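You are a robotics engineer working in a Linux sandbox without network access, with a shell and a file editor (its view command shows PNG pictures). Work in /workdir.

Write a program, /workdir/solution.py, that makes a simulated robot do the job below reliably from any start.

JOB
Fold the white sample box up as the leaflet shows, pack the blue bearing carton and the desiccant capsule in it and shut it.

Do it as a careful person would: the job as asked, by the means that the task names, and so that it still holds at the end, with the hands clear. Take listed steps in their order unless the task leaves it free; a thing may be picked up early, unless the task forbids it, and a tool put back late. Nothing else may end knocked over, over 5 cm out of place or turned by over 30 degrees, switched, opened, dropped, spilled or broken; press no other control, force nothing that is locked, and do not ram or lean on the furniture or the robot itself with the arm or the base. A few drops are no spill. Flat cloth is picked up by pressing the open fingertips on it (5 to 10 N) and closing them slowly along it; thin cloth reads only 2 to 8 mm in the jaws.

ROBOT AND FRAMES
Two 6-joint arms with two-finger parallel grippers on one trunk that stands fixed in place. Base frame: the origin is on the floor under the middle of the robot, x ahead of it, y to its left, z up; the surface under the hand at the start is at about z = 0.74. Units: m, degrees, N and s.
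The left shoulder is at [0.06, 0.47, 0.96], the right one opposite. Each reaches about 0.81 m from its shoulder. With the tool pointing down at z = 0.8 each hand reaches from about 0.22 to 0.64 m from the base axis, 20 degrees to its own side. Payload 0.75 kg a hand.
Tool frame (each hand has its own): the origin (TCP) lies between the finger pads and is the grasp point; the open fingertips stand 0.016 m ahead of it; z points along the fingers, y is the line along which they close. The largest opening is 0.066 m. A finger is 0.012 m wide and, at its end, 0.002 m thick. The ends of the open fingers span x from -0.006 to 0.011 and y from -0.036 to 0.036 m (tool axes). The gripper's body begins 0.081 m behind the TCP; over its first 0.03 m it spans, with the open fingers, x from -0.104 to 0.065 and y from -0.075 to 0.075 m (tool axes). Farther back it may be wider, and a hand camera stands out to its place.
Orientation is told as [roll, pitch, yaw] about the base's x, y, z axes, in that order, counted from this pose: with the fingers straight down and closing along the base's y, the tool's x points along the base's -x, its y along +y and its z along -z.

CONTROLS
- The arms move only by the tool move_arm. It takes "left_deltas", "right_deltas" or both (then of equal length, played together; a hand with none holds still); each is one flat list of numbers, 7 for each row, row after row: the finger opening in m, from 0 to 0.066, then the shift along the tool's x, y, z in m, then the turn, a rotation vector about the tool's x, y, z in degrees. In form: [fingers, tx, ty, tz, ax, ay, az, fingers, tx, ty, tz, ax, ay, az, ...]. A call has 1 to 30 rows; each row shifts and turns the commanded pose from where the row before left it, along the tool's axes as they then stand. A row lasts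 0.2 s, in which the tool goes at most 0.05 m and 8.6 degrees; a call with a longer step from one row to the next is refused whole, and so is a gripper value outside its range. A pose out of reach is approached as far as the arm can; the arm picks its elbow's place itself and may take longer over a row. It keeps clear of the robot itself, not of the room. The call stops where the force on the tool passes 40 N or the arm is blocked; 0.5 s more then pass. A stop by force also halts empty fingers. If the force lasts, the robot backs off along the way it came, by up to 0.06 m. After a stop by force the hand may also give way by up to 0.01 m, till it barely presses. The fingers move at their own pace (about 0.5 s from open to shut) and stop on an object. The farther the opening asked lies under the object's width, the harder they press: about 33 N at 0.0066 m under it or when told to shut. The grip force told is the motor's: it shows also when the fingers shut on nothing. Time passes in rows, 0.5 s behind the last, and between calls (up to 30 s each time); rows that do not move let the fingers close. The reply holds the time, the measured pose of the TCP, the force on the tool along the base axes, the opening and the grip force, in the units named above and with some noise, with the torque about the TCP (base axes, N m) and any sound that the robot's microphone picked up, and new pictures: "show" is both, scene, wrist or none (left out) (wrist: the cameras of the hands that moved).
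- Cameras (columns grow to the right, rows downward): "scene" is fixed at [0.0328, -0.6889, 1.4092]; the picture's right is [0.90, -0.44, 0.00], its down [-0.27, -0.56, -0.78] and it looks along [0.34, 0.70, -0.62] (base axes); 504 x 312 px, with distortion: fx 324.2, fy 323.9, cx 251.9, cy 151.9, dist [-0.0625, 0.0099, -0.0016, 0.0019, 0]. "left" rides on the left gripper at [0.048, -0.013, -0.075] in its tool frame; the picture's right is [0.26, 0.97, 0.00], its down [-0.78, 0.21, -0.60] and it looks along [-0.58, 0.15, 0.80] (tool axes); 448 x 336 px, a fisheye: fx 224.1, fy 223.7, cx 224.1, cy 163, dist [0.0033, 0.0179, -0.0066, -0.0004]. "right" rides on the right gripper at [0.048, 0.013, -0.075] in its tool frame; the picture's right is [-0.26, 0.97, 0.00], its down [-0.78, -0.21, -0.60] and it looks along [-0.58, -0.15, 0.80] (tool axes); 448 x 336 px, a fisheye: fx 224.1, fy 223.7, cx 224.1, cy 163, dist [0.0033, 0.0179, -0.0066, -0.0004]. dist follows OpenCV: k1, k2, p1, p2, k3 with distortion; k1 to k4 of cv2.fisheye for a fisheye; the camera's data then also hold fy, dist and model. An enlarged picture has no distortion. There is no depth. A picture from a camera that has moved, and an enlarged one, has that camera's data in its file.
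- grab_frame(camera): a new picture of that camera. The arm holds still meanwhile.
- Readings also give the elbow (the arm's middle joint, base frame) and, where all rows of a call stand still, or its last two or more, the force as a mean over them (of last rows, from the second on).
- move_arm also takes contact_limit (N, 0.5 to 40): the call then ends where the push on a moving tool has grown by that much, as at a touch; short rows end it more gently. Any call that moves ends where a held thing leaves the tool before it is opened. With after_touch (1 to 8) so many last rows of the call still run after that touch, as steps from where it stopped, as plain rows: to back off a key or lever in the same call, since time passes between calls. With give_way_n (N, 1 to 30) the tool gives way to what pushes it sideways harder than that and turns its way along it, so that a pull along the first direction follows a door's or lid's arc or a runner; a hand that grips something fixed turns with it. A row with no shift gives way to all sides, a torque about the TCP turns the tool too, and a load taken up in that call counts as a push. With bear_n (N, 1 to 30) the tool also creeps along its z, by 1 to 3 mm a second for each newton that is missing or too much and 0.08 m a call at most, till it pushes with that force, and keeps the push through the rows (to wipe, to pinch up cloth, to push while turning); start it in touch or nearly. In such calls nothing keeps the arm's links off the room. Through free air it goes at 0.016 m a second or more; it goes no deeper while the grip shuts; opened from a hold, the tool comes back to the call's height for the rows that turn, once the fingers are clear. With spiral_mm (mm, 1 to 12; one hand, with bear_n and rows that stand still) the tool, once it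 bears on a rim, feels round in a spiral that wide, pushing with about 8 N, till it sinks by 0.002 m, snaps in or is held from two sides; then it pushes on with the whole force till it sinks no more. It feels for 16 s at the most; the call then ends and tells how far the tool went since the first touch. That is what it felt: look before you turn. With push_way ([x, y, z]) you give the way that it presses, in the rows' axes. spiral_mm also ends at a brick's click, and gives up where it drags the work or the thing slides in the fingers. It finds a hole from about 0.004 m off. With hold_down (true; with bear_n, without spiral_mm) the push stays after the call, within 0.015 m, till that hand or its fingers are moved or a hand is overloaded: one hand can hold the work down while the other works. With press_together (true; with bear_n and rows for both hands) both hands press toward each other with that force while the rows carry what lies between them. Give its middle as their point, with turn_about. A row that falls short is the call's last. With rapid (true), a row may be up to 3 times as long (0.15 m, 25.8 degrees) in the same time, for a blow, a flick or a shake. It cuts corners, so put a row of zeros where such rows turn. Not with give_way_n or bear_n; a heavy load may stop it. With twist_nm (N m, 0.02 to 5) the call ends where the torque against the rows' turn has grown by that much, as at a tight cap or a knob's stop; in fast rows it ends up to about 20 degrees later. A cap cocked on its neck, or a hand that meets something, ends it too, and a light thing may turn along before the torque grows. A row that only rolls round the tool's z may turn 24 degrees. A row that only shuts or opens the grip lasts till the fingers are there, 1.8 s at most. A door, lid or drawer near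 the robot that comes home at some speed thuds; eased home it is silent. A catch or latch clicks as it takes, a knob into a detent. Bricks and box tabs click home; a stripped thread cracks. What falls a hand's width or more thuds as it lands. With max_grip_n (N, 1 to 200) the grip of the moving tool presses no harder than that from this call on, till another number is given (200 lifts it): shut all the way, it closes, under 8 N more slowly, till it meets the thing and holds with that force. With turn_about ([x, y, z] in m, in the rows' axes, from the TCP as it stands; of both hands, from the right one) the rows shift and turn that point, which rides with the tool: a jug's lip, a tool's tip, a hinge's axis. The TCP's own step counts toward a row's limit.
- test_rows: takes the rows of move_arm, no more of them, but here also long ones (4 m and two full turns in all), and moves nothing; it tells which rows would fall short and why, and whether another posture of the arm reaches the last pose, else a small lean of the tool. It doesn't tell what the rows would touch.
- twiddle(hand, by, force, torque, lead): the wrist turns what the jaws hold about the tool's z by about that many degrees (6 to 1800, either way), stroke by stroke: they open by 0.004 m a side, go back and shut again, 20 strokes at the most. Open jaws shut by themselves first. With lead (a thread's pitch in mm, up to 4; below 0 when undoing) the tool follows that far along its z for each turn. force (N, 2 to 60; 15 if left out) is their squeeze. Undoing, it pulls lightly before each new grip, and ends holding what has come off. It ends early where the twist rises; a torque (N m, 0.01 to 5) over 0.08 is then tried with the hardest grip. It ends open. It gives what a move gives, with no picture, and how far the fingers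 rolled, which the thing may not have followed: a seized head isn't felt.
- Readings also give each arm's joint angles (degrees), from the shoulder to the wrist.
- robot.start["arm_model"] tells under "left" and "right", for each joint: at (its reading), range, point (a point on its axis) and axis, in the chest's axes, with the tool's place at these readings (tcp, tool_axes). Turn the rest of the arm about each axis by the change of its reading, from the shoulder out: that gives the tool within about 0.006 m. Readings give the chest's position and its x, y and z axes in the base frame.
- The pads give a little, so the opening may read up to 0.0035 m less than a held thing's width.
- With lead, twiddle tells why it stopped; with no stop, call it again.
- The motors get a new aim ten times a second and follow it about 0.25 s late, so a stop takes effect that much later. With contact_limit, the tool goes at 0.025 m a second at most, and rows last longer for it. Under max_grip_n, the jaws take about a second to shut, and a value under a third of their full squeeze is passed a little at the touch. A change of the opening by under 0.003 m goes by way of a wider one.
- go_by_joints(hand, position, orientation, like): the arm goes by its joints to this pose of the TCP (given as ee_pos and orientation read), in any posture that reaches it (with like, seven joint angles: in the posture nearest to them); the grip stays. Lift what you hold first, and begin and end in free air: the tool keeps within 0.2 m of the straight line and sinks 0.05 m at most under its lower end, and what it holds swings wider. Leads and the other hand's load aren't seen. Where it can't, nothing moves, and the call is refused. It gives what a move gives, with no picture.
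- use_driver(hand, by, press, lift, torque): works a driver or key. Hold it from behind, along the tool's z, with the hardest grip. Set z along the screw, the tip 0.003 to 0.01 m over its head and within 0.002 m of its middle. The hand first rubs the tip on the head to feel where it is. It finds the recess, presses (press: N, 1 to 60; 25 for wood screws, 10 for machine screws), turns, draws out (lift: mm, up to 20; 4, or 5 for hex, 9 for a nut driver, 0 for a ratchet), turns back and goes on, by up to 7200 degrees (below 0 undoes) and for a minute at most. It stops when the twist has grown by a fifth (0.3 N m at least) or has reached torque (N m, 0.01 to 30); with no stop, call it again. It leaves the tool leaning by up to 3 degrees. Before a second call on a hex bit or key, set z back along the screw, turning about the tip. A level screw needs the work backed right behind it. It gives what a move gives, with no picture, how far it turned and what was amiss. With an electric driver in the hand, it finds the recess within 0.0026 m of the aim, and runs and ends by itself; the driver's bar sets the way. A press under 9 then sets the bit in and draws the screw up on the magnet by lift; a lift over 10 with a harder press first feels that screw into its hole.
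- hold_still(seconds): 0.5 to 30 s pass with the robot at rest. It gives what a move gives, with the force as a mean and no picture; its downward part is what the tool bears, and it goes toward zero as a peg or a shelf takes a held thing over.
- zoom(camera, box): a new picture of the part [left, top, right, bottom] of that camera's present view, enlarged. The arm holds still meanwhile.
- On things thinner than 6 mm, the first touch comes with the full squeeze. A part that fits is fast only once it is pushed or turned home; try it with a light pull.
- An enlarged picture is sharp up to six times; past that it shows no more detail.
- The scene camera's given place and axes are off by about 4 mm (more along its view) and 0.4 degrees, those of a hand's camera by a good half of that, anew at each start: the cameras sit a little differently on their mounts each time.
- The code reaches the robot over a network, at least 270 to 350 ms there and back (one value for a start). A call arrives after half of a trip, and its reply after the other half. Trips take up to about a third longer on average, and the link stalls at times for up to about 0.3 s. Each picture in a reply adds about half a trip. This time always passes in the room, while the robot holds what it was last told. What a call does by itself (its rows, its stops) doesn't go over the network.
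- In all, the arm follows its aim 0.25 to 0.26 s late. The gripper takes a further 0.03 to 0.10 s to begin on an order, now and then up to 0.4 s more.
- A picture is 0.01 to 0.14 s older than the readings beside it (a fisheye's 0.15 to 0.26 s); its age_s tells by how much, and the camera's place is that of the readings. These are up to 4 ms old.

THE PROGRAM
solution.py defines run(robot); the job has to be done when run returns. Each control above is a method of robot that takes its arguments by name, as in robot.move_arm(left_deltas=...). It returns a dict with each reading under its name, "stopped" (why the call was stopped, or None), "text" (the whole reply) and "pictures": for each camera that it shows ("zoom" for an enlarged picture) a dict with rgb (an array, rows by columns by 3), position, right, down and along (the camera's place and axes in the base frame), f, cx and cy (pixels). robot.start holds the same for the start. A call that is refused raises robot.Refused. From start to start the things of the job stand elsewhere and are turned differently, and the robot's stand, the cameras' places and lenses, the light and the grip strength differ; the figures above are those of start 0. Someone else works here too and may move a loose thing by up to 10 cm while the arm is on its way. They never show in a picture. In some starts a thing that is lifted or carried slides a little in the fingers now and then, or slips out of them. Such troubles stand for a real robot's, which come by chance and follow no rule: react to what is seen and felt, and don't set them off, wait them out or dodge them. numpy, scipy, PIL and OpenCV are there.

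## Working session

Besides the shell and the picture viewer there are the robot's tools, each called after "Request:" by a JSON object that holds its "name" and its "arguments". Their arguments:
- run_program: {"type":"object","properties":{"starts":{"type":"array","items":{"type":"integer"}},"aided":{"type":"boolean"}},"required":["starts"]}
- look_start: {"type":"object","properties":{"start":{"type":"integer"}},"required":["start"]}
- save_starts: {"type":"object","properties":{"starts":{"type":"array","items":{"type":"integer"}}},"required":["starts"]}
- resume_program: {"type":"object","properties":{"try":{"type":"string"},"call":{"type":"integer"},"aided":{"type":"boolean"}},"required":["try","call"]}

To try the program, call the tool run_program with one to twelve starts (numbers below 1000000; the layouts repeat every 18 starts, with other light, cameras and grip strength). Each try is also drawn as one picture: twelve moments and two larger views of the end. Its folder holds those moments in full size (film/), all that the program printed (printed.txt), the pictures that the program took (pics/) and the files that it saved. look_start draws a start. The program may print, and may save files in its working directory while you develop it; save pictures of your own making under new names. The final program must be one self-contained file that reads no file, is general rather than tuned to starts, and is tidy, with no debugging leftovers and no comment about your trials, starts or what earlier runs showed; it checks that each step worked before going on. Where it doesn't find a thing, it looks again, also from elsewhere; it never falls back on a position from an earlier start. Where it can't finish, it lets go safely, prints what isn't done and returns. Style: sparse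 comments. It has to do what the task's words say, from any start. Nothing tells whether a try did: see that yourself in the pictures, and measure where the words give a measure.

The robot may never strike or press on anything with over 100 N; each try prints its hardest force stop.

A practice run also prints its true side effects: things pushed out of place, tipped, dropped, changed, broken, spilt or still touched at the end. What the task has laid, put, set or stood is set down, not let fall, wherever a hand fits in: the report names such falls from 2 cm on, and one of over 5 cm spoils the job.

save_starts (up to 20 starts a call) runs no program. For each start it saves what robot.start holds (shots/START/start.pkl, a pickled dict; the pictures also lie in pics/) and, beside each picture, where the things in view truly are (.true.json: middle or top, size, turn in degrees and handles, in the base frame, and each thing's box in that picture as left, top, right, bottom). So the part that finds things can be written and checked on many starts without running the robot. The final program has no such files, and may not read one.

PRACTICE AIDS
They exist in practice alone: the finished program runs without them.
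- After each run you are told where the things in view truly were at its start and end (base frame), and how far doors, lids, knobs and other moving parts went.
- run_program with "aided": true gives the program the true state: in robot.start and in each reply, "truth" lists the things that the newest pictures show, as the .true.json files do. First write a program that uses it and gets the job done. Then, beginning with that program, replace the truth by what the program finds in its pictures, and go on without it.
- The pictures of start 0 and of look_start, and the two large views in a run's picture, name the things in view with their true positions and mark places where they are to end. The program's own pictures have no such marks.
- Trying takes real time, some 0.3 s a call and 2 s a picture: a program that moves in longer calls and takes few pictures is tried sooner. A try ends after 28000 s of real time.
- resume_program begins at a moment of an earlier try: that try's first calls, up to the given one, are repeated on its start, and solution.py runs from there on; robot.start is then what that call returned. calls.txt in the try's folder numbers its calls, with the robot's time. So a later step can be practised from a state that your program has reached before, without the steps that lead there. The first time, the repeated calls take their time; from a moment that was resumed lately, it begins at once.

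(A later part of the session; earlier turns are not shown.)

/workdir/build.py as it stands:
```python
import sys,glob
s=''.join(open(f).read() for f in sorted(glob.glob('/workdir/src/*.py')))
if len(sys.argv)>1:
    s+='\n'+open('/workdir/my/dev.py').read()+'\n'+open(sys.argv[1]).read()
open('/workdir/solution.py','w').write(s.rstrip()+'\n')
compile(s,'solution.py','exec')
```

```bash
cd /workdir; ls; ls src my runs | head -150; wc -l src/*.py my/dev.py
```

```text
build.py
my
pics
runs
shots
solution.py
src
start0
my:
__pycache__
a.png
after.sh
b.png
blank.png
boxm.py
cal.pkl
cal.py
cal10.pkl
cal2.py
dev.py
e1.py
e2.py
e3.py
e4.py
fit0.py
geo.py
hys.py
hys2.py
kin.py
l2.sh
leaf.py
lib.py
log.sh
m.png
mock.png
mock.py
mont.py
old_rock.py
sheet.png
src_076
t.py
tab.py
tab2.py
tail.sh
v.py

runs:
002_start0
003_start7
004_start7
005_start10
006_start10
006_start8
007_start8
008_start8
009_start8
010_start8
011_start10
012_start10
013_start10
014_start10
015_start10
016_start10
017_start10
018_start10
019_start10
020_start10
021_start10
022_start10
023_start3
024_start3
025_start3
026_start3
027_start3
028_start3
029_start3
030_start17
030_start3
031_start17
031_start3
032_start3
033_start17
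034_start17
035_start17
036_start17
037_start17
038_start3
039_start3
040_start3
041_start3
042_start3
043_start3
044_start3
045_start3
046_start3
047_start3
048_start3
049_start3
050_start3
051_start3
052_start3
053_start3
054_start3
055_start3
056_start3
057_start3
058_start3
059_start3
060_start3
061_start3
062_start3
063_start3
064_start3
065_start3
066_start3
067_start3
068_start3
069_start3
070_start3
071_start3
072_start3
073_start3
074_start3
075_start3
076_start3
077_start11
077_start13
077_start4
078_start11
079_start11
080_start11

src:
10_kin.py
20_model.py
30_cam.py
35_hand.py
40_robot.py
60_job.py
70_plan.py
  107 src/10_kin.py
  107 src/20_model.py
  225 src/30_cam.py
   33 src/35_hand.py
  145 src/40_robot.py
  407 src/60_job.py
  334 src/70_plan.py
  179 my/dev.py
 1537 total
```

```bash
cd /workdir; cat src/60_job.py
```

```text
# ---------------------------------------------------------------- the job

SIDES = {"far": 1, "near": -1}
OWN_SIDE = {"left": 1, "right": -1}
SIDE_HINGE, SIDE_WIDTH = 76.5, 48.7
HOLD = 14.0


def arc(first, last, step=15.0):
    return np.linspace(first, last, int(np.ceil(abs(last - first) / step)) + 1)


def cos(a):
    return np.cos(a * DEG)


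def sin(a):
    return np.sin(a * DEG)


class Folder:
    """The moves that fold the box."""

    def __init__(self, robot):
        self.rig = Rig(robot)
        self.box = None

    def at(self, p, R, gap=0.0, finger=None, force=(0, 0, 0)):
        """A pose in the box frame (mm). With finger, p is for the fingertip that lies toward that direction."""
        p = vec(*p)
        if finger is not None:
            p = p - R[:, 1] * np.sign(R[:, 1] @ finger) * gap / 2
        if p[2] - abs(R[2, 1]) * gap / 2 < -2:
            raise Trouble("a fingertip would be under the table")
        return Pose(self.box.at(*p), self.box.R @ R, gap * MM, self.box.R @ vec(*force))

    def move(self, hand, path, **how):
        return self.rig.move(**how, **{hand: path})

    def go(self, hand, pose, height=90):
        """Up, across and down to a pose, with the fingertips at least that many mm over the table on the way."""
        here = self.rig.arms[hand].goal.but(force=np.zeros(3))
        near = np.linalg.norm((here.p - pose.p)[:2]) < 0.03 and np.linalg.norm(rotvec(here.R @ pose.R.T)) < 20 * DEG
        z = max(TABLE + height * MM * (not near), min(here.p[2], pose.p[2]))
        rise, over = [q.shifted(EZ * max(0, z - q.p[2])) for q in (here, pose)]
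        arm = self.rig.arms[hand]
        midway = rise.toward(over, 0.5).but(R=forward(hand, (arm.joints(rise) + arm.joints(over)) / 2)[1])
        self.move(hand, [here, rise, midway, over, pose], free=True)

    def stand_by(self, hand):
        s = OWN_SIDE[hand]
        self.go(hand, Pose((0.3, s * 0.27, TABLE + 0.2), aim(0), OPEN))

    def hold(self, hand, pose):
        """Comes down on the box with shut fingers and presses it on the table."""
        touch, here = pose.but(force=np.zeros(3)), self.rig.arms[hand].goal
        if np.linalg.norm(here.p - pose.p) < 0.03:
            self.move(hand, [here.but(force=np.zeros(3)).shifted(EZ * 0.008), touch.shifted(EZ * 0.01)], step=10)
        else:
            self.go(hand, touch.shifted(EZ * 0.015))
        self.move(hand, [touch, pose], step=5)

    def drag(self, x, y, yaw):
        """Slides the blank with a finger of each hand pressed on it, till the one that trails has come far enough."""
        start, goal = vec(self.box.x, self.box.y, self.box.yaw), vec(x, y, yaw * DEG)
        back = -105 if self.box.x > 0.33 else -60

        def fingers(t, z=3, force=0.0):
            box = Box(*start + (goal - start) * t)
            left, right = box.at(0, 140, z), box.at(0, back, z)
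            out = (left - SHOULDER["left"])[:2]
            lean = unit(out) * np.interp(np.linalg.norm(out), [0.55, 0.75], [18, 48])
            return {"left": Pose(left, aim(90, *lean), 0, -EZ * force), "right": Pose(right, aim(0, 0, 15), 0, -EZ * force)}

        for hand, pose in fingers(0, 18).items():
            self.go(hand, pose)
        self.rig.move(step=5, **{h: [fingers(0)[h], fingers(0, force=7)[h]] for h in HANDS})
        began = {h: arm.pose.p for h, arm in self.rig.arms.items()}
        ways = {h: fingers(1)[h].p - fingers(0)[h].p for h in HANDS}
        longest = max(map(np.linalg.norm, ways.values()))
        sent = come = 0.0
        while (1 - come) * longest > 0.002 and (sent - come) * longest < 0.035:
            stages = [fingers(t, force=7) for t in np.linspace(sent, sent + 1 - come, 5)[1:]]
            self.rig.move(step=7, turn=3, rest=1, **{h: [stage[h] for stage in stages] for h in HANDS})
            sent += 1 - come
            come = min((self.rig.arms[h].pose.p - began[h]) @ way / (way @ way)
                       for h, way in ways.items() if np.linalg.norm(way) > longest / 2)
        eased = {h: arm.goal.but(p=np.r_[arm.pose.p[:2], arm.goal.p[2]]) for h, arm in self.rig.arms.items()}
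        self.rig.move(step=10, **{h: [p, p.but(force=np.zeros(3)).shifted(EZ * 0.03)] for h, p in eased.items()})
        self.box.x, self.box.y, self.box.yaw = goal

    def pull(self, x, y, yaw):
        """Slides the box by its rolled front wall."""
        def pose(z, gap):
            return self.at((0, 78.2, z), aim(0), gap)

        self.go("left", pose(62, 36), height=70)
        self.move("left", [pose(22, 36), pose(22, 0)], step=12, rest=1)
        self.box.x, self.box.y, self.box.yaw = x, y, yaw * DEG
        self.move("left", pose(23, 0), step=12, turn=3, rest=1)
        self.move("left", [pose(23, 30), pose(66, 30)], step=12)

    def beside(self, s, x, y, z, lean=6, push=0.0, lift=0.0, gap=66, away=1):
        """The right hand with its outer finger at a side wall, pushing inward and lifting."""
        return self.at((s * x, y, z), aim(-90, -s * lean, away), gap, s * EX, (-s * push, 0, lift))

    def brace(self, s, y, push=0.0):
        return self.at((-s * 22, y, 3), aim(0, 0, -40), force=(s * push, 0, -HOLD))

    def crease_side(self, side):
        """Lifts the far edge of the blank by friction, with the card behind that side's crease held down."""
        y, edge = -5, SIDE_HINGE + SIDE_WIDTH
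        if side == "far":
            hinge, top, push, step = SIDE_HINGE, 40, 10, 3
            held = lambda force: self.brace(1, 25, force / 2)
        else:
            hinge, top, push, step = -SIDE_HINGE, 31, 7, 6
            held = lambda force: self.at((-106, 20, 3), aim(0, -12, -20), force=(force / 3, 0, -12))

        def pose(x, z, push=0.0, lift=0.0):
            return self.beside(1, x, y, z, push=push, lift=lift)

        def on_edge(a, push):
            r = edge - hinge
            return pose(hinge + r * cos(a) - 0.6, max(0, r * sin(a) - 2), push * cos(a), 100 / r - push * sin(a))

        self.go("right", pose(edge + 6, 15), height=70)
        self.hold("left", held(0))
        self.move("right", [pose(edge + 6, 0), pose(edge + 6, 0, 0, -1.5), pose(edge, 0, 3, -1.5)], step=5)
        ramp = np.linspace(3, push, 4)
        self.rig.move(right=[pose(edge, 0, f, -3) for f in ramp], left=[held(f) for f in ramp])
        self.move("right", [on_edge(a, push) for a in arc(2, top, 7)], step=step)
        self.note("hooked")
        self.rig.move(right=[on_edge(a, 2) for a in arc(top, 6, 7)] + [pose(edge + 8, 22), pose(edge + 8, 40)],
                      left=held(0), step=10)
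        self.move("left", held(0).but(force=np.zeros(3)).shifted(EZ * 0.025), step=5)

    def raise_side(self, side):
        """Pushes a side wall far past upright, twice: a crease keeps only about half of its bend."""
        s, y, start = SIDES[side], -5, min(self.box.angles[side], 72)

        def on_edge(a, push, clear=0.0):
            below = np.clip(SIDE_WIDTH * sin(a) - 2, 0, 7 + a / 18)
            return self.beside(s, SIDE_HINGE + SIDE_WIDTH * cos(a) - below * 0.2 + clear, y,
                               SIDE_WIDTH * sin(a) - below, push=push * cos(a / 2), lift=push / 3)

        def on_face(a, push):
            return self.beside(s, SIDE_HINGE + 41 * cos(a) + 1.4 * sin(a), y, 1.4 + 41 * sin(a) - 1.4 * cos(a),
                               np.interp(a, [120, 160], [12, 6]), push * sin(a), push * cos(a), 30,
                               np.interp(a, [120, 150], [8, 15]))

        self.go("right", on_edge(start, 0, 8), height=70)
        self.hold("left", self.brace(s, 25))
        self.move("right", [on_edge(start, 3)] + [on_edge(a, 4) for a in arc(start + 4, 76)], step=5)
        self.note("72")
        for top, push in ((150, 8), (160, 13)):
            press = [on_face(135 + (top - 135) * t, 3 + (push - 3) * t) for t in np.linspace(0, 1, int(push * 0.7))[1:]]
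            self.move("right", [on_face(a, 3) for a in arc(85, 135)] + press, step=8, rest=1)
            self.note("over")
            self.move("right", [on_face(a, 0) for a in arc(130, 65, 22)], step=12)
        self.move("right", self.beside(s, 105, y, 70, 10, gap=30))
        self.box.angles[side] = 85

    def fold_ear(self, hand, side, end):
        """Sweeps an ear round its crease, nearly onto its side wall, with the outer one of the open fingers."""
        s, e = SIDES[side], 1 if end == "front" else -1
        a = self.box.angles[side]
        up, inward = vec(s * cos(a), 0, sin(a)), vec(-s * sin(a), 0, cos(a))

        def pose(b, clear=5.0, z=29):
            along, ahead = e * EY * cos(b) + inward * sin(b), unit((inward * cos(b) - e * EY * sin(b)) * vec(1, 1, 0))
            p = vec(s * SIDE_HINGE, e * 78.2, 1.4) + along * 39
            p = p + up * (z - p[2]) / up[2] - ahead * clear
            return self.at(p, aim(90 * e, -s * np.interp(b, [0, 130], [8, -3]), -(16 + 7 * s) if e > 0 else 22), 40, s * EX, ahead * (b > 0))

        start = min(self.box.angles[f"{side} {end} ear"], 45)
        self.go(hand, pose(start, 11 + 20 * cos(a)), height=75)
        self.move(hand, [pose(b) for b in arc(start + 10, 160)], step=8, rest=1)
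        self.note("ear over")
        back = [pose(b).but(force=np.zeros(3)) for b in arc(135, 55, 20)]
        self.move(hand, back + [back[-1].shifted(EZ * 0.055)], step=15)
        self.box.angles[f"{side} {end} ear"] = 80

    def straighten_side(self, hand, side, y):
        s, a = SIDES[side], self.box.angles[side]

        def pose(x, push=0.0):
            return self.at((s * x, y, 32), aim(90 * np.sign(y), -s * 6, -(16 + 7 * s) * np.sign(y)), 45, s * EX, (-s * push, 0, 0))

        clear = SIDE_HINGE + SIDE_WIDTH * cos(a) + 9
        self.go(hand, pose(clear), height=75)
        self.move(hand, [pose(81, 2)], step=8, rest=1)
        self.move(hand, [pose(clear - 6), pose(clear - 6).shifted(EZ * 0.05)], step=12)

    def prise(self, end):
        """Lifts an end of the blank by friction on its cut edge, till it stays high enough for a finger to get under."""
        hand, e, edge, r, push, top, tilt = (("left", 1, 185.9, 52, 7, 60, 0) if end == "front" else
                                             ("right", -1, 324.7, 200, 4.5, 38, 1))

        def pose(y, z, push=0.0, lift=0.0, a=0):
            return self.at((0, e * (edge + y), z), aim(0, 0, -e * (10 + a * tilt)), 66, e * EY, (0, -e * push, lift))

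        self.go(hand, pose(7, 15), height=75)
        self.move(hand, [pose(7, 0), pose(7, 0, 0, -1.5), pose(0, 0, 3, -1.5)], step=5)
        lifting = [pose(r * cos(a) - r, r * sin(a) - 1.5, push * (1 - a / 105), 50 / r, a) for a in arc(top / 4, top, top / 4)]
        self.move(hand, [pose(0, 0, 4, -1 - push), pose(0, 0, push, -1 - push), pose(0, 3, push)] + lifting, step=4, turn=3)
        self.note("prised")
        self.move(hand, [pose(r * cos(a) - r + out, r * sin(a), a=top) for a, out in ((top * 0.65, 5), (top * 0.55, 35))], step=8)

    def scoop(self, e, x, y, z, force=(0, 0, 0), yaw=0):
        """An open hand laid low at one end of the box, so that its lower finger is a ramp; y counts outward."""
        return self.at((x, e * y, z), aim(yaw, 0, -54 * e), 66, e * EY, vec(*force) * (1, e, 1))

    def swung(self, e, hinge, a, r, force=0.0):
        return self.scoop(e, 0, hinge + r * cos(a), 1.4 + r * sin(a), (0, -force * sin(a), force * cos(a)))

    def raise_front(self):
        self.go("left", self.scoop(1, 0, 212, 12), height=25)
        self.move("left", [self.scoop(1, 0, y, z, (0, -f, f / 2)) for y, z, f in
                           ((205, 2, 0), (174, 2, 0), (168, 11, 1), (155, 20, 2))], step=5)
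        self.note("under")
        self.move("left", [self.swung(1, 81.6, a, 60, 2) for a in arc(28, 94)], step=8)
        self.note("90")
        self.move("left", [self.swung(1, 81.6, a, r) for a, r in ((60, 62), (35, 70), (18, 125), (25, 140))], step=15)
        self.box.angles["front"] = 45

    def on(self, panel, p, gap, angles=None, yaw=0, slant=0, force=(0, 0, 0)):
        """The jaws round a panel from the lid's free end; p in mm on the flat blank, the creases at those angles."""
        R, t = self.box.copy(angles).frames()[panel]
        return Pose(t + R @ vec(*p) * MM, R @ rz(slant * DEG) @ aim(yaw, 0, 90), gap * MM, R @ vec(*force))

    def raise_back(self):
        def held(back, lid, gap=0, y=-268, pull=0.0):
            return self.on("lid", (0, y, 0), gap, {"back": back, "lid": lid}, force=(0, -pull, 0))

        self.go("right", self.scoop(-1, 0, 350, 12), height=25)
        self.move("right", [self.scoop(-1, 0, 300, 12), self.swung(-1, 81.6, 15, 200), self.swung(-1, 81.6, 30, 187)], step=12)
        self.note("under")
        self.move("right", [held(15, 22, 30), held(15, 22)], step=12, rest=1)
        self.note("pinched")
        self.move("right", [held(a, np.interp(a, [15, 60], [22, 4]), pull=3) for a in arc(25, 92)], step=15, rest=1)
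        self.note("90")
        self.move("right", [held(a, 4) for a in arc(80, 40)] + [held(40, 4, 45), held(40, 4, 45, -345)], step=20)
        self.box.angles.update(back=40, lid=5)

    def fold_wing(self, side):
        """Takes a wing by its corner and turns it as far as the finger on its inside allows."""
        s, wing, start = SIDES[side], side + " wing", self.box.angles[side + " wing"]
        slant = 15 + 5 * s

        def held(a, gap=0, out=0):
            return self.on(wing, (s * (100 + out * sin(slant)), -250 - out * cos(slant), 0), gap, {wing: a}, 90 + 90 * s, slant * s)

        self.go("right", held(start, 50, 45), height=200)
        self.move("right", [held(start, 50), held(start)], step=15, rest=1)
        self.note("gripped")
        self.move("right", [held(a) for a in arc(start + 10, 122 + slant)], step=10, rest=1)
        self.note("over")
        self.move("right", [held(a) for a in arc(120, 65)] + [held(65, 20), held(65, 20, 45)], step=15)
        self.box.angles[wing] = 68

    def flatten_wing(self, side):
        """With one finger behind the lid, wipes the wing inward with the other and pinches it flat."""
        s, wing = SIDES[side], side + " wing"

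        def pose(a, y=-250, clear=0.0, shut=False):
            behind = np.interp(a, [45, 90, 135, 180], [12, 11, 7.5, 1.4]) + clear
            x, z = vec(71.9, 0) + 29 * vec(cos(a), sin(a)) + behind * vec(sin(a), -cos(a))
            gap = max(z, 4) + 2
            return self.on("lid", (s * x, y, gap / 2 - 2), 0 if shut else gap, force=(-2 * s * sin(a) * (not clear), 0, 0))

        start = self.box.angles[wing]
        self.go("right", pose(start, -295, 10).but(gap=0.05), height=150)
        self.move("right", [pose(start, clear=10).but(gap=0.05), pose(start, clear=5)], step=15)
        self.note("beside")
        self.move("right", [pose(a) for a in arc(start + 10, 160)] + [pose(175, shut=True)], step=6, rest=3)
        self.note("flat")
        self.move("right", [pose(a, clear=2) for a in arc(150, 70, 20)] + [pose(70, -295, 5)], step=15)
        self.box.angles[wing] = 90

    def fold_flap(self):
        def held(a, gap=0, out=0):
            lowered = {n: self.box.angles[n] * np.interp(a, [0, 100], [1, 0.6]) for n in ("back", "lid")}
            return self.on("flap", (0, -297 - out, 0), gap, lowered | {"flap": a})

        start = self.box.angles["flap"]
        self.go("right", held(start, 50, 45), height=200)
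        self.move("right", [held(start, 50), held(start)], step=15, rest=1)
        self.move("right", [held(a) for a in arc(start + 10, 115)], step=12, rest=1)
        self.note("flap")
        self.move("right", [held(a) for a in arc(100, 50)] + [held(50, 30), held(50, 30, 55)], step=15)
        self.box.angles["flap"] = 55

    def roll_front(self):
        """Folds the inner wall down with one finger while the other keeps the front wall upright."""
        foot, bent = vec(81.6, 1.4), self.box.angles["top"] + self.box.angles["inner"]

        def way(a):
            return vec(cos(a), sin(a))

        def jaws(tip, lean, wall, force=(0, 0)):
            """One fingertip at tip (y, z), the other just outside a front wall that stands at that angle."""
            gap = min(66, ((foot - tip) @ way(wall - 90) + 1.4) / (way(-lean) @ way(wall - 90)))
            return self.at((0, *(tip + way(-lean) * gap / 2)), aim(0, 0, -lean), gap, force=(0, *force))

        def on_inner(wall, heading, r, clear=0.0):
            top = wall + np.interp(heading - wall, [0, 30, 110, 170], [0, 10, 35, 70])
            return foot + 49.1 * way(wall) + 6.7 * way(top) + r * way(heading) + (1.4 + clear) * way(heading - 90)

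        def lifting(wall, clear=0.0):
            tip = on_inner(wall, wall + np.interp(bent, [25, 60], [0, 60]) + max(bent - 60, 0), 28, clear)
            return self.at((0, *(tip + 26 * way(-58))), aim(0, 0, -58), 52, force=(0, -1, 0))

        def pressing(heading, r, lean, wall):
            force = 130 / r * way(heading + 90) if heading < 200 else vec(-2, 130 / r * cos(heading))
            return jaws(on_inner(wall, heading, r), lean, min(wall, 87), force)

        start = max(self.box.angles["front"], 42)
        self.go("left", lifting(start).shifted(self.box.R @ vec(0, 0.055, 0.005 + bent / 4 * MM)), height=75)
        self.move("left", [lifting(start, 8)] + [lifting(a) for a in arc(start, 90)], step=10)
        stages = ((130, 36, 55, 92), (150, 42, 42, 92), (165, 45, 32, 92), (176, 39, 28, 88), (188, 32, 22, 86))
        stages = [pressing(*stage) for stage in stages if stage[0] > 90 + bent] + [pressing(203, 29, 14, 86)]
        self.move("left", stages + [jaws(vec(50, 34), 6, 88, (-1, -3)), jaws(vec(52, 25), 0, 90, (0, -1))], step=4, turn=3)
        self.note("down")

    def pinch_front(self):
        """Squeezes the inner wall against the front wall, the inner fingertip going down with its lower edge."""
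        def pose(gap, z):
            return self.at((0, 83.5 - max(gap, 10) / 2, z), aim(0), gap)

        for z in (14, 8, 18):
            self.move("left", [pose(gap, z + above) for gap, above in ((30, 8), (25, 4), (20, 2), (15, 0), (0, 0))], step=3, rest=2)
            self.note("pinched")
            if self.rig.left.gap < 0.012:
                self.move("left", [pose(30, z), pose(30, 66)], step=15)
                self.box.angles.update(front=90, top=80, inner=100)
                return
        self.move("left", [self.at((0, 72, z), aim(0), 66) for z in (20, 20, 20, 50)], step=10)
        self.box.angles.update(front=52, top=35, inner=50)
        raise Trouble("the inner wall does not come home")

    def seat_tabs(self, x=0):
        def pose(z, force=0.0):
            return self.at((x, 76.5, z), aim(90), force=(0, 0, -force))

        self.go("left", pose(62), height=66)
        self.move("left", [pose(53)] + [pose(52, f) for f in arc(3, 22, 2.5)], step=4, rest=1)
        self.note("seated")
        self.move("left", [pose(52), pose(70)], step=10)
        self.box.angles.update(top=90, inner=90)

    def behind_lid(self, back, lid, u, force=(0, 0)):
        """The right hand's upper finger on the outside of the lid, u mm from its crease; the lower one behind the box."""
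        def way(a):
            return vec(-cos(a), sin(a))

        tip = vec(-81.6, 1.4) + 49.1 * way(back) + u * way(back + lid) + 1.4 * way(back + lid - 90)
        lean = min(54, np.arccos(np.clip((tip[0] + 84.5) / 62, 0, 1)) / DEG)
        return self.at((0, *(tip - 31 * vec(cos(lean), sin(lean)))), aim(0, 0, lean), 62, force=(0, *force))

    def pushing_lid(self, back, lid, u, more=0.0):
        force = (110 / u if lid > 25 else 110 / (u + 49)) + more
        return self.behind_lid(back, lid, u, force * vec(sin(back + lid), cos(back + lid)))

    def lower_lid(self):
        back, lid = self.box.angles["back"], self.box.angles["lid"]
        self.hold("left", self.at((0, 77, 52), aim(0, 0, -40), force=(0, -1, -10)))
        self.go("right", self.behind_lid(back - 8, lid, 195), height=200)
        rising = [self.pushing_lid(back + (90 - back) * t, lid + max(22 - lid, 0) * t, u)
                  for t, u in ((0.18, 125), (0.5, 100), (0.74, 75), (1, 55))]
        self.move("right", [self.behind_lid(back - 5, lid, 140)] + rising, step=12)
        self.move("right", [self.pushing_lid(90, a, 52) for a in arc(max(lid, 22), 42, 10)], step=5, turn=3, rest=1)
        self.box.angles.update(back=90, lid=42)

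    def tuck_flap(self):
        """A fingertip on the flap's face bends it in and goes down with it, while the right hand lowers the lid."""
        def on_flap(lid, flap, clear=0.0):
            R, t = self.box.copy({"back": 90, "lid": lid, "flap": flap}).frames()["flap"]
            push = 0 if clear else np.interp(flap, [50, 110], [0.5, 3])
            return Pose(t + R @ vec(0, -310, -3.5 - clear) * MM, self.box.R @ aim(0, 0, -45), 0, R @ EZ * push)

        lean = aim(0, 0, -45)
        self.move("left", [self.at((0, 77, 54), lean), self.at((0, 105, 75), lean), self.at((0, 105, 165), lean),
                           on_flap(42, 52, 14)], step=20)
        stages = ((43, 55, 0), (46, 75, 0), (51, 92, 1), (58, 101, 2), (67, 103, 3))
        self.rig.move(left=[on_flap(lid, flap) for lid, flap, _ in stages],
                      right=[self.pushing_lid(90, lid + 1, 52, more) for lid, _, more in stages], step=4, turn=2)
        self.note("pushed")
        self.rig.move(left=[on_flap(74, 101), on_flap(79, 98)],
                      right=[self.pushing_lid(90, a, 52, 4) for a in (76, 83)], step=3, turn=2, rest=1)
        self.note("in")
        self.move("left", [self.at((0, 90, 64), lean), self.at((0, 95, 100), lean)], step=6)
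        self.box.angles.update(lid=88, flap=90)
        self.note("left away")

    def press_lid(self):
        """One finger presses the lid down till the other meets the top of the front wall."""
        def pose(z, force=0.0):
            return self.at((0, 61, z), aim(0), 32, force=(0, 0, -force))

        self.move("left", [pose(100), pose(75, 1), pose(52, 5)], step=5, rest=2)
        self.note("pressed")
        here = self.rig.right.goal.but(force=np.zeros(3))
        self.move("right", [here.shifted(self.box.R @ vec(0, -0.02, 0.02)), here.shifted(self.box.R @ vec(0, -0.05, 0.08))], step=10)
        self.note("right away")
        self.move("left", [pose(60), pose(110)], step=6)
        self.note("released")
```

```bash
cd /workdir; cat src/70_plan.py
```

```text
# ---------------------------------------------------------------- the job, step by step

WORK_Y = -0.073
PLACES = {"carton": -38, "capsule": 17}
GRIP_LEAN, GRIP_HEIGHT = 28, 8


class Unfinished(Exception):
    pass


class Job(Folder):
    def __init__(self, robot):
        super().__init__(robot)
        self.scene = View(robot.start["pictures"]["scene"])
        self.items = {}

    # ------------------------------------------------------------ seeing

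    def scene_view(self):
        corners = np.array([self.box.at(x, y, z) for x in (-150, 150) for y in (-340, 200) for z in (0, 110)])
        pixels = self.scene.project(corners)
        return self.rig.view("scene", np.clip(np.r_[pixels.min(0), pixels.max(0)], 0, np.tile(self.scene.size - 1, 2)))

    def viewpoint(self, hand):
        if hand == "left":
            return Pose((0.265, WORK_Y + 0.11, TABLE + 0.16), aim(0, -20, -22), OPEN)
        raised = self.box.angles["back"] + self.box.angles["lid"] > 15
        return Pose((0.265, WORK_Y - 0.12 - 0.08 * raised, TABLE + 0.16 + 0.09 * raised), aim(0, -20, 18), OPEN)

    def look(self, *hinges):
        """Finds the box anew, and the angles of these creases; a hand that holds it stays where it is."""
        for hand, arm in self.rig.arms.items():
            if not arm.goal.force.any():
                pose = self.viewpoint(hand)
                if np.linalg.norm(pose.p - arm.goal.p) > 0.02:
                    self.go(hand, pose, height=(pose.p[2] - TABLE) / MM)
        views = [self.scene_view(), self.rig.view("left"), self.rig.view("right")]
        self.box = track(self.box, views, hinges)

    def survey(self):
        """Looks at the flat blank from several sides to learn where the cameras and the fingers truly are."""
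        rig = self.rig
        for hand in HANDS:
            self.stand_by(hand)
        calibration = rig.calibration
        calibration.sightings, calibration.tips = [], []
        self.box = find_blank([rig.view("scene")])

        def sight(view, spread):
            info = locate_camera(view, self.box, spread)
            misfit = None if info is None else calibration.add(view, self.box, info)
            self.note(f"sight {misfit}")

        sight(self.scene_view(), 2)
        for hand in ("right", "left"):
            s = OWN_SIDE[hand]
            middle = vec((self.box.x + 0.35) / 2, self.box.y / 2, TABLE)
            poses = [Pose(middle + vec(x, s * y, z) * MM, aim(-s * yaw, lean_x, -s * lean_y), OPEN)
                     for x, y, z, yaw, lean_x, lean_y in SURVEY]
            for k, pose in enumerate(poses + [self.viewpoint(hand)]):
                if rig.arms[hand].reaches(pose):
                    rig.move(free=True, rest=1, **{hand: pose})
                    sight(rig.view(hand), 2 if k else 8)
            self.stand_by(hand)
        self.surveyed()

    # ------------------------------------------------------------ trying till it holds

    def let_go(self, hand):
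        """Takes the push off a hand and draws it back along its fingers."""
        arm = self.rig.arms[hand]
        here = arm.pose
        here.gap = min(OPEN, here.gap + 0.015) if here.gap > 0.001 else 0
        if here.p[2] < TABLE + 0.25:
            back = here.shifted(-here.R[:, 2] * 0.045 + EZ * 0.005)
            self.move(hand, [here, back, back.shifted(EZ * 0.03)], step=12)

    def release(self, hand):
        here = self.rig.arms[hand].goal
        if here.force.any():
            here = here.but(force=np.zeros(3))
            self.move(hand, [here, here.shifted(EZ * 0.02)], step=8)

    def back_off(self):
        for _ in range(3):
            try:
                for hand in HANDS:
                    self.let_go(hand)
                return
            except Trouble:
                pass

    def achieve(self, what, done, act, check, tries=4, enough=None):
        """Acts and checks, again and again till the step is done."""
        for _ in range(tries):
            if done():
                return
            try:
                act()
            except Trouble as trouble:
                print(f"trying to {what}: {trouble}")
                self.back_off()
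            check()
            self.note("after " + what)
        if not (enough or done)():
            raise Unfinished(what)

    def bend(self, what, hinges, least, act, enough=None, tries=4, also=()):
        def reached(angle):
            return lambda: sum(self.box.angles[h] for h in hinges) >= angle

        self.achieve(what, reached(least), act, lambda: self.look(*hinges, *also), tries, reached(enough or least))

    def bring(self, x, within=6):
        """Gets the box to where the hands have room for the next step."""
        def near(times):
            return lambda: (abs(self.box.x - x) < within * times * MM and abs(self.box.y - WORK_Y) < 16 * times * MM
                            and abs(self.box.yaw / DEG) < 4.5 * times)

        def slide():
            for hand in HANDS:
                self.release(hand)
            (self.pull if self.box.angles["inner"] > 80 else self.drag)(x, WORK_Y, 0)

        self.achieve("slide the box into place", near(1), slide, self.look, 5, near(2))

    # ------------------------------------------------------------ the carton and the capsule

    def grip(self, x, y, z, yaw, gap):
        return Pose((x, y, TABLE + z * MM), rz(yaw * DEG) @ aim(90, 0, -GRIP_LEAN), gap * MM)

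    def grip_yaw(self, name):
        """The turn of the jaws that suits the thing, the arm's reach and the other thing."""
        x, y, yaw = self.items[name]
        turns = np.arange(-90, 41, 10.0) if name == "capsule" else wrap(yaw / DEG, 90) + vec(-90, 0, 90)

        def cost(turn):
            pose = self.grip(x, y, GRIP_HEIGHT, turn, 66)
            q = self.rig.left.joints(pose)
            margin = np.minimum(q - JOINT_RANGE[:, 0], JOINT_RANGE[:, 1] - q).min() / DEG
            room = min([np.linalg.norm(pose.p[:2] + s * 0.04 * pose.R[:2, 1] - other[:2]) / MM
                        for n, other in self.items.items() if n != name for s in (1, -1)] + [55])
            corners = (np.vstack(hand_parts("left", OPEN)) - TIP) @ pose.R.T + pose.p
            headroom = np.maximum(corners[:, 0] - PLATE_EDGE, corners[:, 2] - PLATE_TOP).min() / MM
            return abs(turn + 5) + 20 * max(0, 8 - margin) + 5 * (55 - room) + 10 * max(0, 20 - headroom)

        return min(turns, key=cost)

    def pick(self, name):
        """Homes in on the thing from above, looking again till it stays put; gives the turn of the jaws."""
        width = ITEM_WIDTH[name]
        for _ in range(5):
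            aimed, turn = self.items[name], self.grip_yaw(name)
            self.go("left", self.grip(*aimed[:2], 62, turn, 66), height=100)
            seen = locate_item(name, self.rig.view("left"), aimed)
            if seen is None:
                raise Trouble(f"the {name} is not where it was")
            self.items[name] = seen
            if np.linalg.norm((seen - aimed)[:2]) < 0.006 and abs(self.grip_yaw(name) - turn) < 12:
                break
        else:
            raise Trouble(f"the {name} does not stay put")
        turn, gap = self.grip_yaw(name), min(66, width + 20)
        self.move("left", [self.grip(*seen[:2], z, turn, gap) for z in (40, GRIP_HEIGHT)], step=8, rest=1)
        self.move("left", self.grip(*seen[:2], GRIP_HEIGHT, turn, 0), rest=2)
        self.check_hold(name)
        return turn

    def check_hold(self, name):
        if abs(self.rig.left.gap / MM - ITEM_WIDTH[name] + 1) > 5:
            raise Trouble(f"the {name} is not square in the fingers")

    def carry(self, name, route, floor, yaw):
        """Takes a thing along a route of (x, y, height in mm) and sets it down at the end of it."""
        turn = self.pick(name)
        (x, y, _), z = route[-1], GRIP_HEIGHT + floor
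        start = self.items[name][:2]
        route = [(min(start[0], route[0][0]), max(start[1], route[0][1]), 27)] + route + [(x, y, floor + 12)]
        self.move("left", [self.grip(*start, GRIP_HEIGHT + 27, turn, 0)] +
                  [self.grip(*p, GRIP_HEIGHT + h, yaw, 0) for *p, h in route], step=15, turn=5, carrying=True)
        self.check_hold(name)
        self.move("left", self.grip(x, y, z - 1, yaw, 0), step=4, rest=2, carrying=True)
        gap = ITEM_WIDTH[name] + 11
        self.move("left", [self.grip(x, y, z, yaw, gap)] * 3 + [self.grip(x, y, 70, yaw, gap)], step=10)
        self.items[name] = vec(x, y, yaw * DEG)

    def find_items(self):
        """Looks the table over for both things, from more places if need be."""
        self.items, self.table_views = {}, [self.rig.view("scene")]
        for x, y, lean in ((0.3, 0.17, -10), (0.3, 0.02, -20), (0.3, 0.3, 0), (0.22, 0.17, 0)):
            self.go("left", Pose((x, y, TABLE + 0.21), aim(0, -12, lean), OPEN), height=180)
            self.table_views.insert(0, self.rig.view("left"))
            for name in PLACES:
                seen = spot_item(name, self.table_views)
                if seen is not None:
                    self.items[name] = seen
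            if len(self.items) == len(PLACES):
                return
        raise Unfinished("find the " + " and the ".join(n for n in PLACES if n not in self.items))

    def in_the_way(self, p):
        return p[1] < 0.165 or (abs(p[0] - 0.345) < 0.072 and p[1] < 0.3)

    def park(self, name):
        others = [p[:2] for n, p in self.items.items() if n != name]
        spots = [vec(x, y) for y in np.arange(0.19, 0.36, 0.02) for x in np.arange(0.25, 0.54, 0.01)]
        spots = [p for p in spots if not any(self.in_the_way(p + d) for d in ((0.012, -0.012), (-0.012, -0.012)))
                 and all(np.linalg.norm(p - other) > 0.085 for other in others)]
        spots.sort(key=lambda p: np.linalg.norm((p - (0.43, 0.19)) * (1, 2)))
        spot = next((p for p in spots if bare_table(p, self.table_views, self.items[name])), None)
        if spot is None:
            raise Unfinished(f"find room for the {name}")
        self.carry(name, [(*spot, 27)], 0, 0)

    def clear_table(self):
        self.stand_by("right")
        self.find_items()
        for name in sorted(PLACES, key=lambda n: -self.items[n][1]):
            self.achieve(f"move the {name} aside", lambda: not self.in_the_way(self.items[name]),
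                         lambda: self.park(name), self.find_items)

    def packed(self, name):
        x, y, _ = self.box.local(vec(*self.items[name][:2], TABLE))
        reach = ITEM_WIDTH[name] / 2
        return abs(x) + reach < 62 and -78 < y - reach and y + reach < 52

    def pack(self):
        def put(name):
            route = [(*self.box.at(0, y, 0)[:2], h) for y, h in ((150, 27), (128, 62), (min(PLACES[name] + 40, 20), 62), (PLACES[name], 45))]
            self.carry(name, route, 2.8, self.box.yaw / DEG)

        def check():
            self.look()
            self.find_items()

        self.find_items()
        for name in PLACES:
            self.achieve(f"pack the {name}", lambda: self.packed(name), lambda: put(name), check)

    # ------------------------------------------------------------ the leaflet's steps

    def sides_up(self):
        for side in ("near", "far"):
            self.bend(f"crease the {side} side", [side], 6.5, lambda: (self.bring(0.343, 8), self.crease_side(side)), tries=6)
        for side, x in (("far", 0.338), ("near", 0.372)):
            self.bend(f"raise the {side} side", [side], 82, lambda: (self.bring(x), self.raise_side(side)), 76)

    def hold_floor(self, hand):
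        spot, R = ((0, -45, 3), aim(0, 0, 30)) if hand == "right" else ((0, 20, 3), aim(90, 0, -20))
        if not self.rig.arms[hand].goal.force.any():
            self.hold(hand, self.at(spot, R, force=(0, 0, -HOLD)))

    def ears_in(self, end):
        hand, holder = HANDS if end == "front" else HANDS[::-1]
        self.release(hand)
        for side in SIDES:
            self.bend(f"fold the {side} {end} ear", [f"{side} {end} ear"], 78,
                      lambda: (self.hold_floor(holder), self.fold_ear(hand, side, end)), 70, also=[side] * (end == "front"))

    def front_up(self):
        for side in ("near", "far"):
            self.bend(f"straighten the {side} side", [side], 83,
                      lambda: (self.hold_floor("right"), self.straighten_side("left", side, 35)), 76, 2)
        self.bend("lift the front edge", ["front", "top", "inner"], 14,
                  lambda: (self.hold_floor("right"), self.prise("front")), tries=6)
        self.bend("raise the front wall", ["front"], 33,
                  lambda: (self.hold_floor("right"), self.raise_front()), also=["top", "inner"])

    def front_rolled(self):
        def seated():
            angles = self.box.angles
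            return self.rig.clicks >= 2 and angles["front"] > 84 and abs(angles["top"] + angles["inner"] - 180) < 10

        def roll():
            self.hold_floor("right")
            if self.box.angles["front"] < 80:
                self.roll_front()
            else:
                self.go("left", self.at((0, 68, 66), aim(0), 34), height=70)
            self.pinch_front()
            self.seat_tabs()

        self.rig.clicks = 0
        self.achieve("roll the front wall till its tabs click", seated, roll, lambda: self.look("front", "top", "inner"))

    def back_up(self):
        self.release("right")
        self.bend("lift the lid's edge", ["back", "lid"], 7, lambda: (self.hold_floor("left"), self.prise("back")), tries=6)
        self.bend("raise the back wall", ["back", "lid"], 30, lambda: (self.hold_floor("left"), self.raise_back()))

    def lid_folded(self):
        lid = ["back", "lid"]
        for side in SIDES:
            wing = [side + " wing"]
            self.bend(f"fold the {side} wing", wing, 50,
                      lambda: (self.bring(0.353), self.hold_floor("left"), self.fold_wing(side)), also=lid)
            self.bend(f"fold the {side} wing in", wing, 87,
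                      lambda: (self.bring(0.353), self.hold_floor("left"), self.flatten_wing(side)), 84, also=lid)
        self.bend("fold the flap", ["flap"], 42, lambda: (self.hold_floor("left"), self.fold_flap()), also=lid)

    def shut(self):
        def flush():
            return self.box.angles["back"] > 82 and self.box.angles["back"] + self.box.angles["lid"] > 175

        def close():
            self.lower_lid()
            self.tuck_flap()
            self.press_lid()

        self.achieve("shut the lid", flush, close, lambda: self.look("back", "lid", "flap"))

    def steps(self):
        return [
            ("survey", self.survey),
            ("clear", self.clear_table),
            ("place", lambda: (self.look(), self.bring(0.345, 15), self.survey())),
            ("sides", self.sides_up),
            ("front ears", lambda: (self.bring(0.345), self.ears_in("front"))),
            ("front", self.front_up),
            ("rolled", self.front_rolled),
            ("back ears", lambda: (self.bring(0.353), self.ears_in("back"))),
            ("back", self.back_up),
            ("lid", self.lid_folded),
            ("packed", lambda: (self.release("left"), self.pack())),
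            ("shut", self.shut),
        ]


SURVEY = [(-20, 50, 160, 0, 0, 20), (-50, 100, 130, 50, -10, 10), (-20, 30, 130, -30, 15, 25),
          (10, 20, 110, 60, -25, 25), (-20, 100, 140, 20, 22, -5)]
ITEM_WIDTH = {"carton": 53, "capsule": 37}
```

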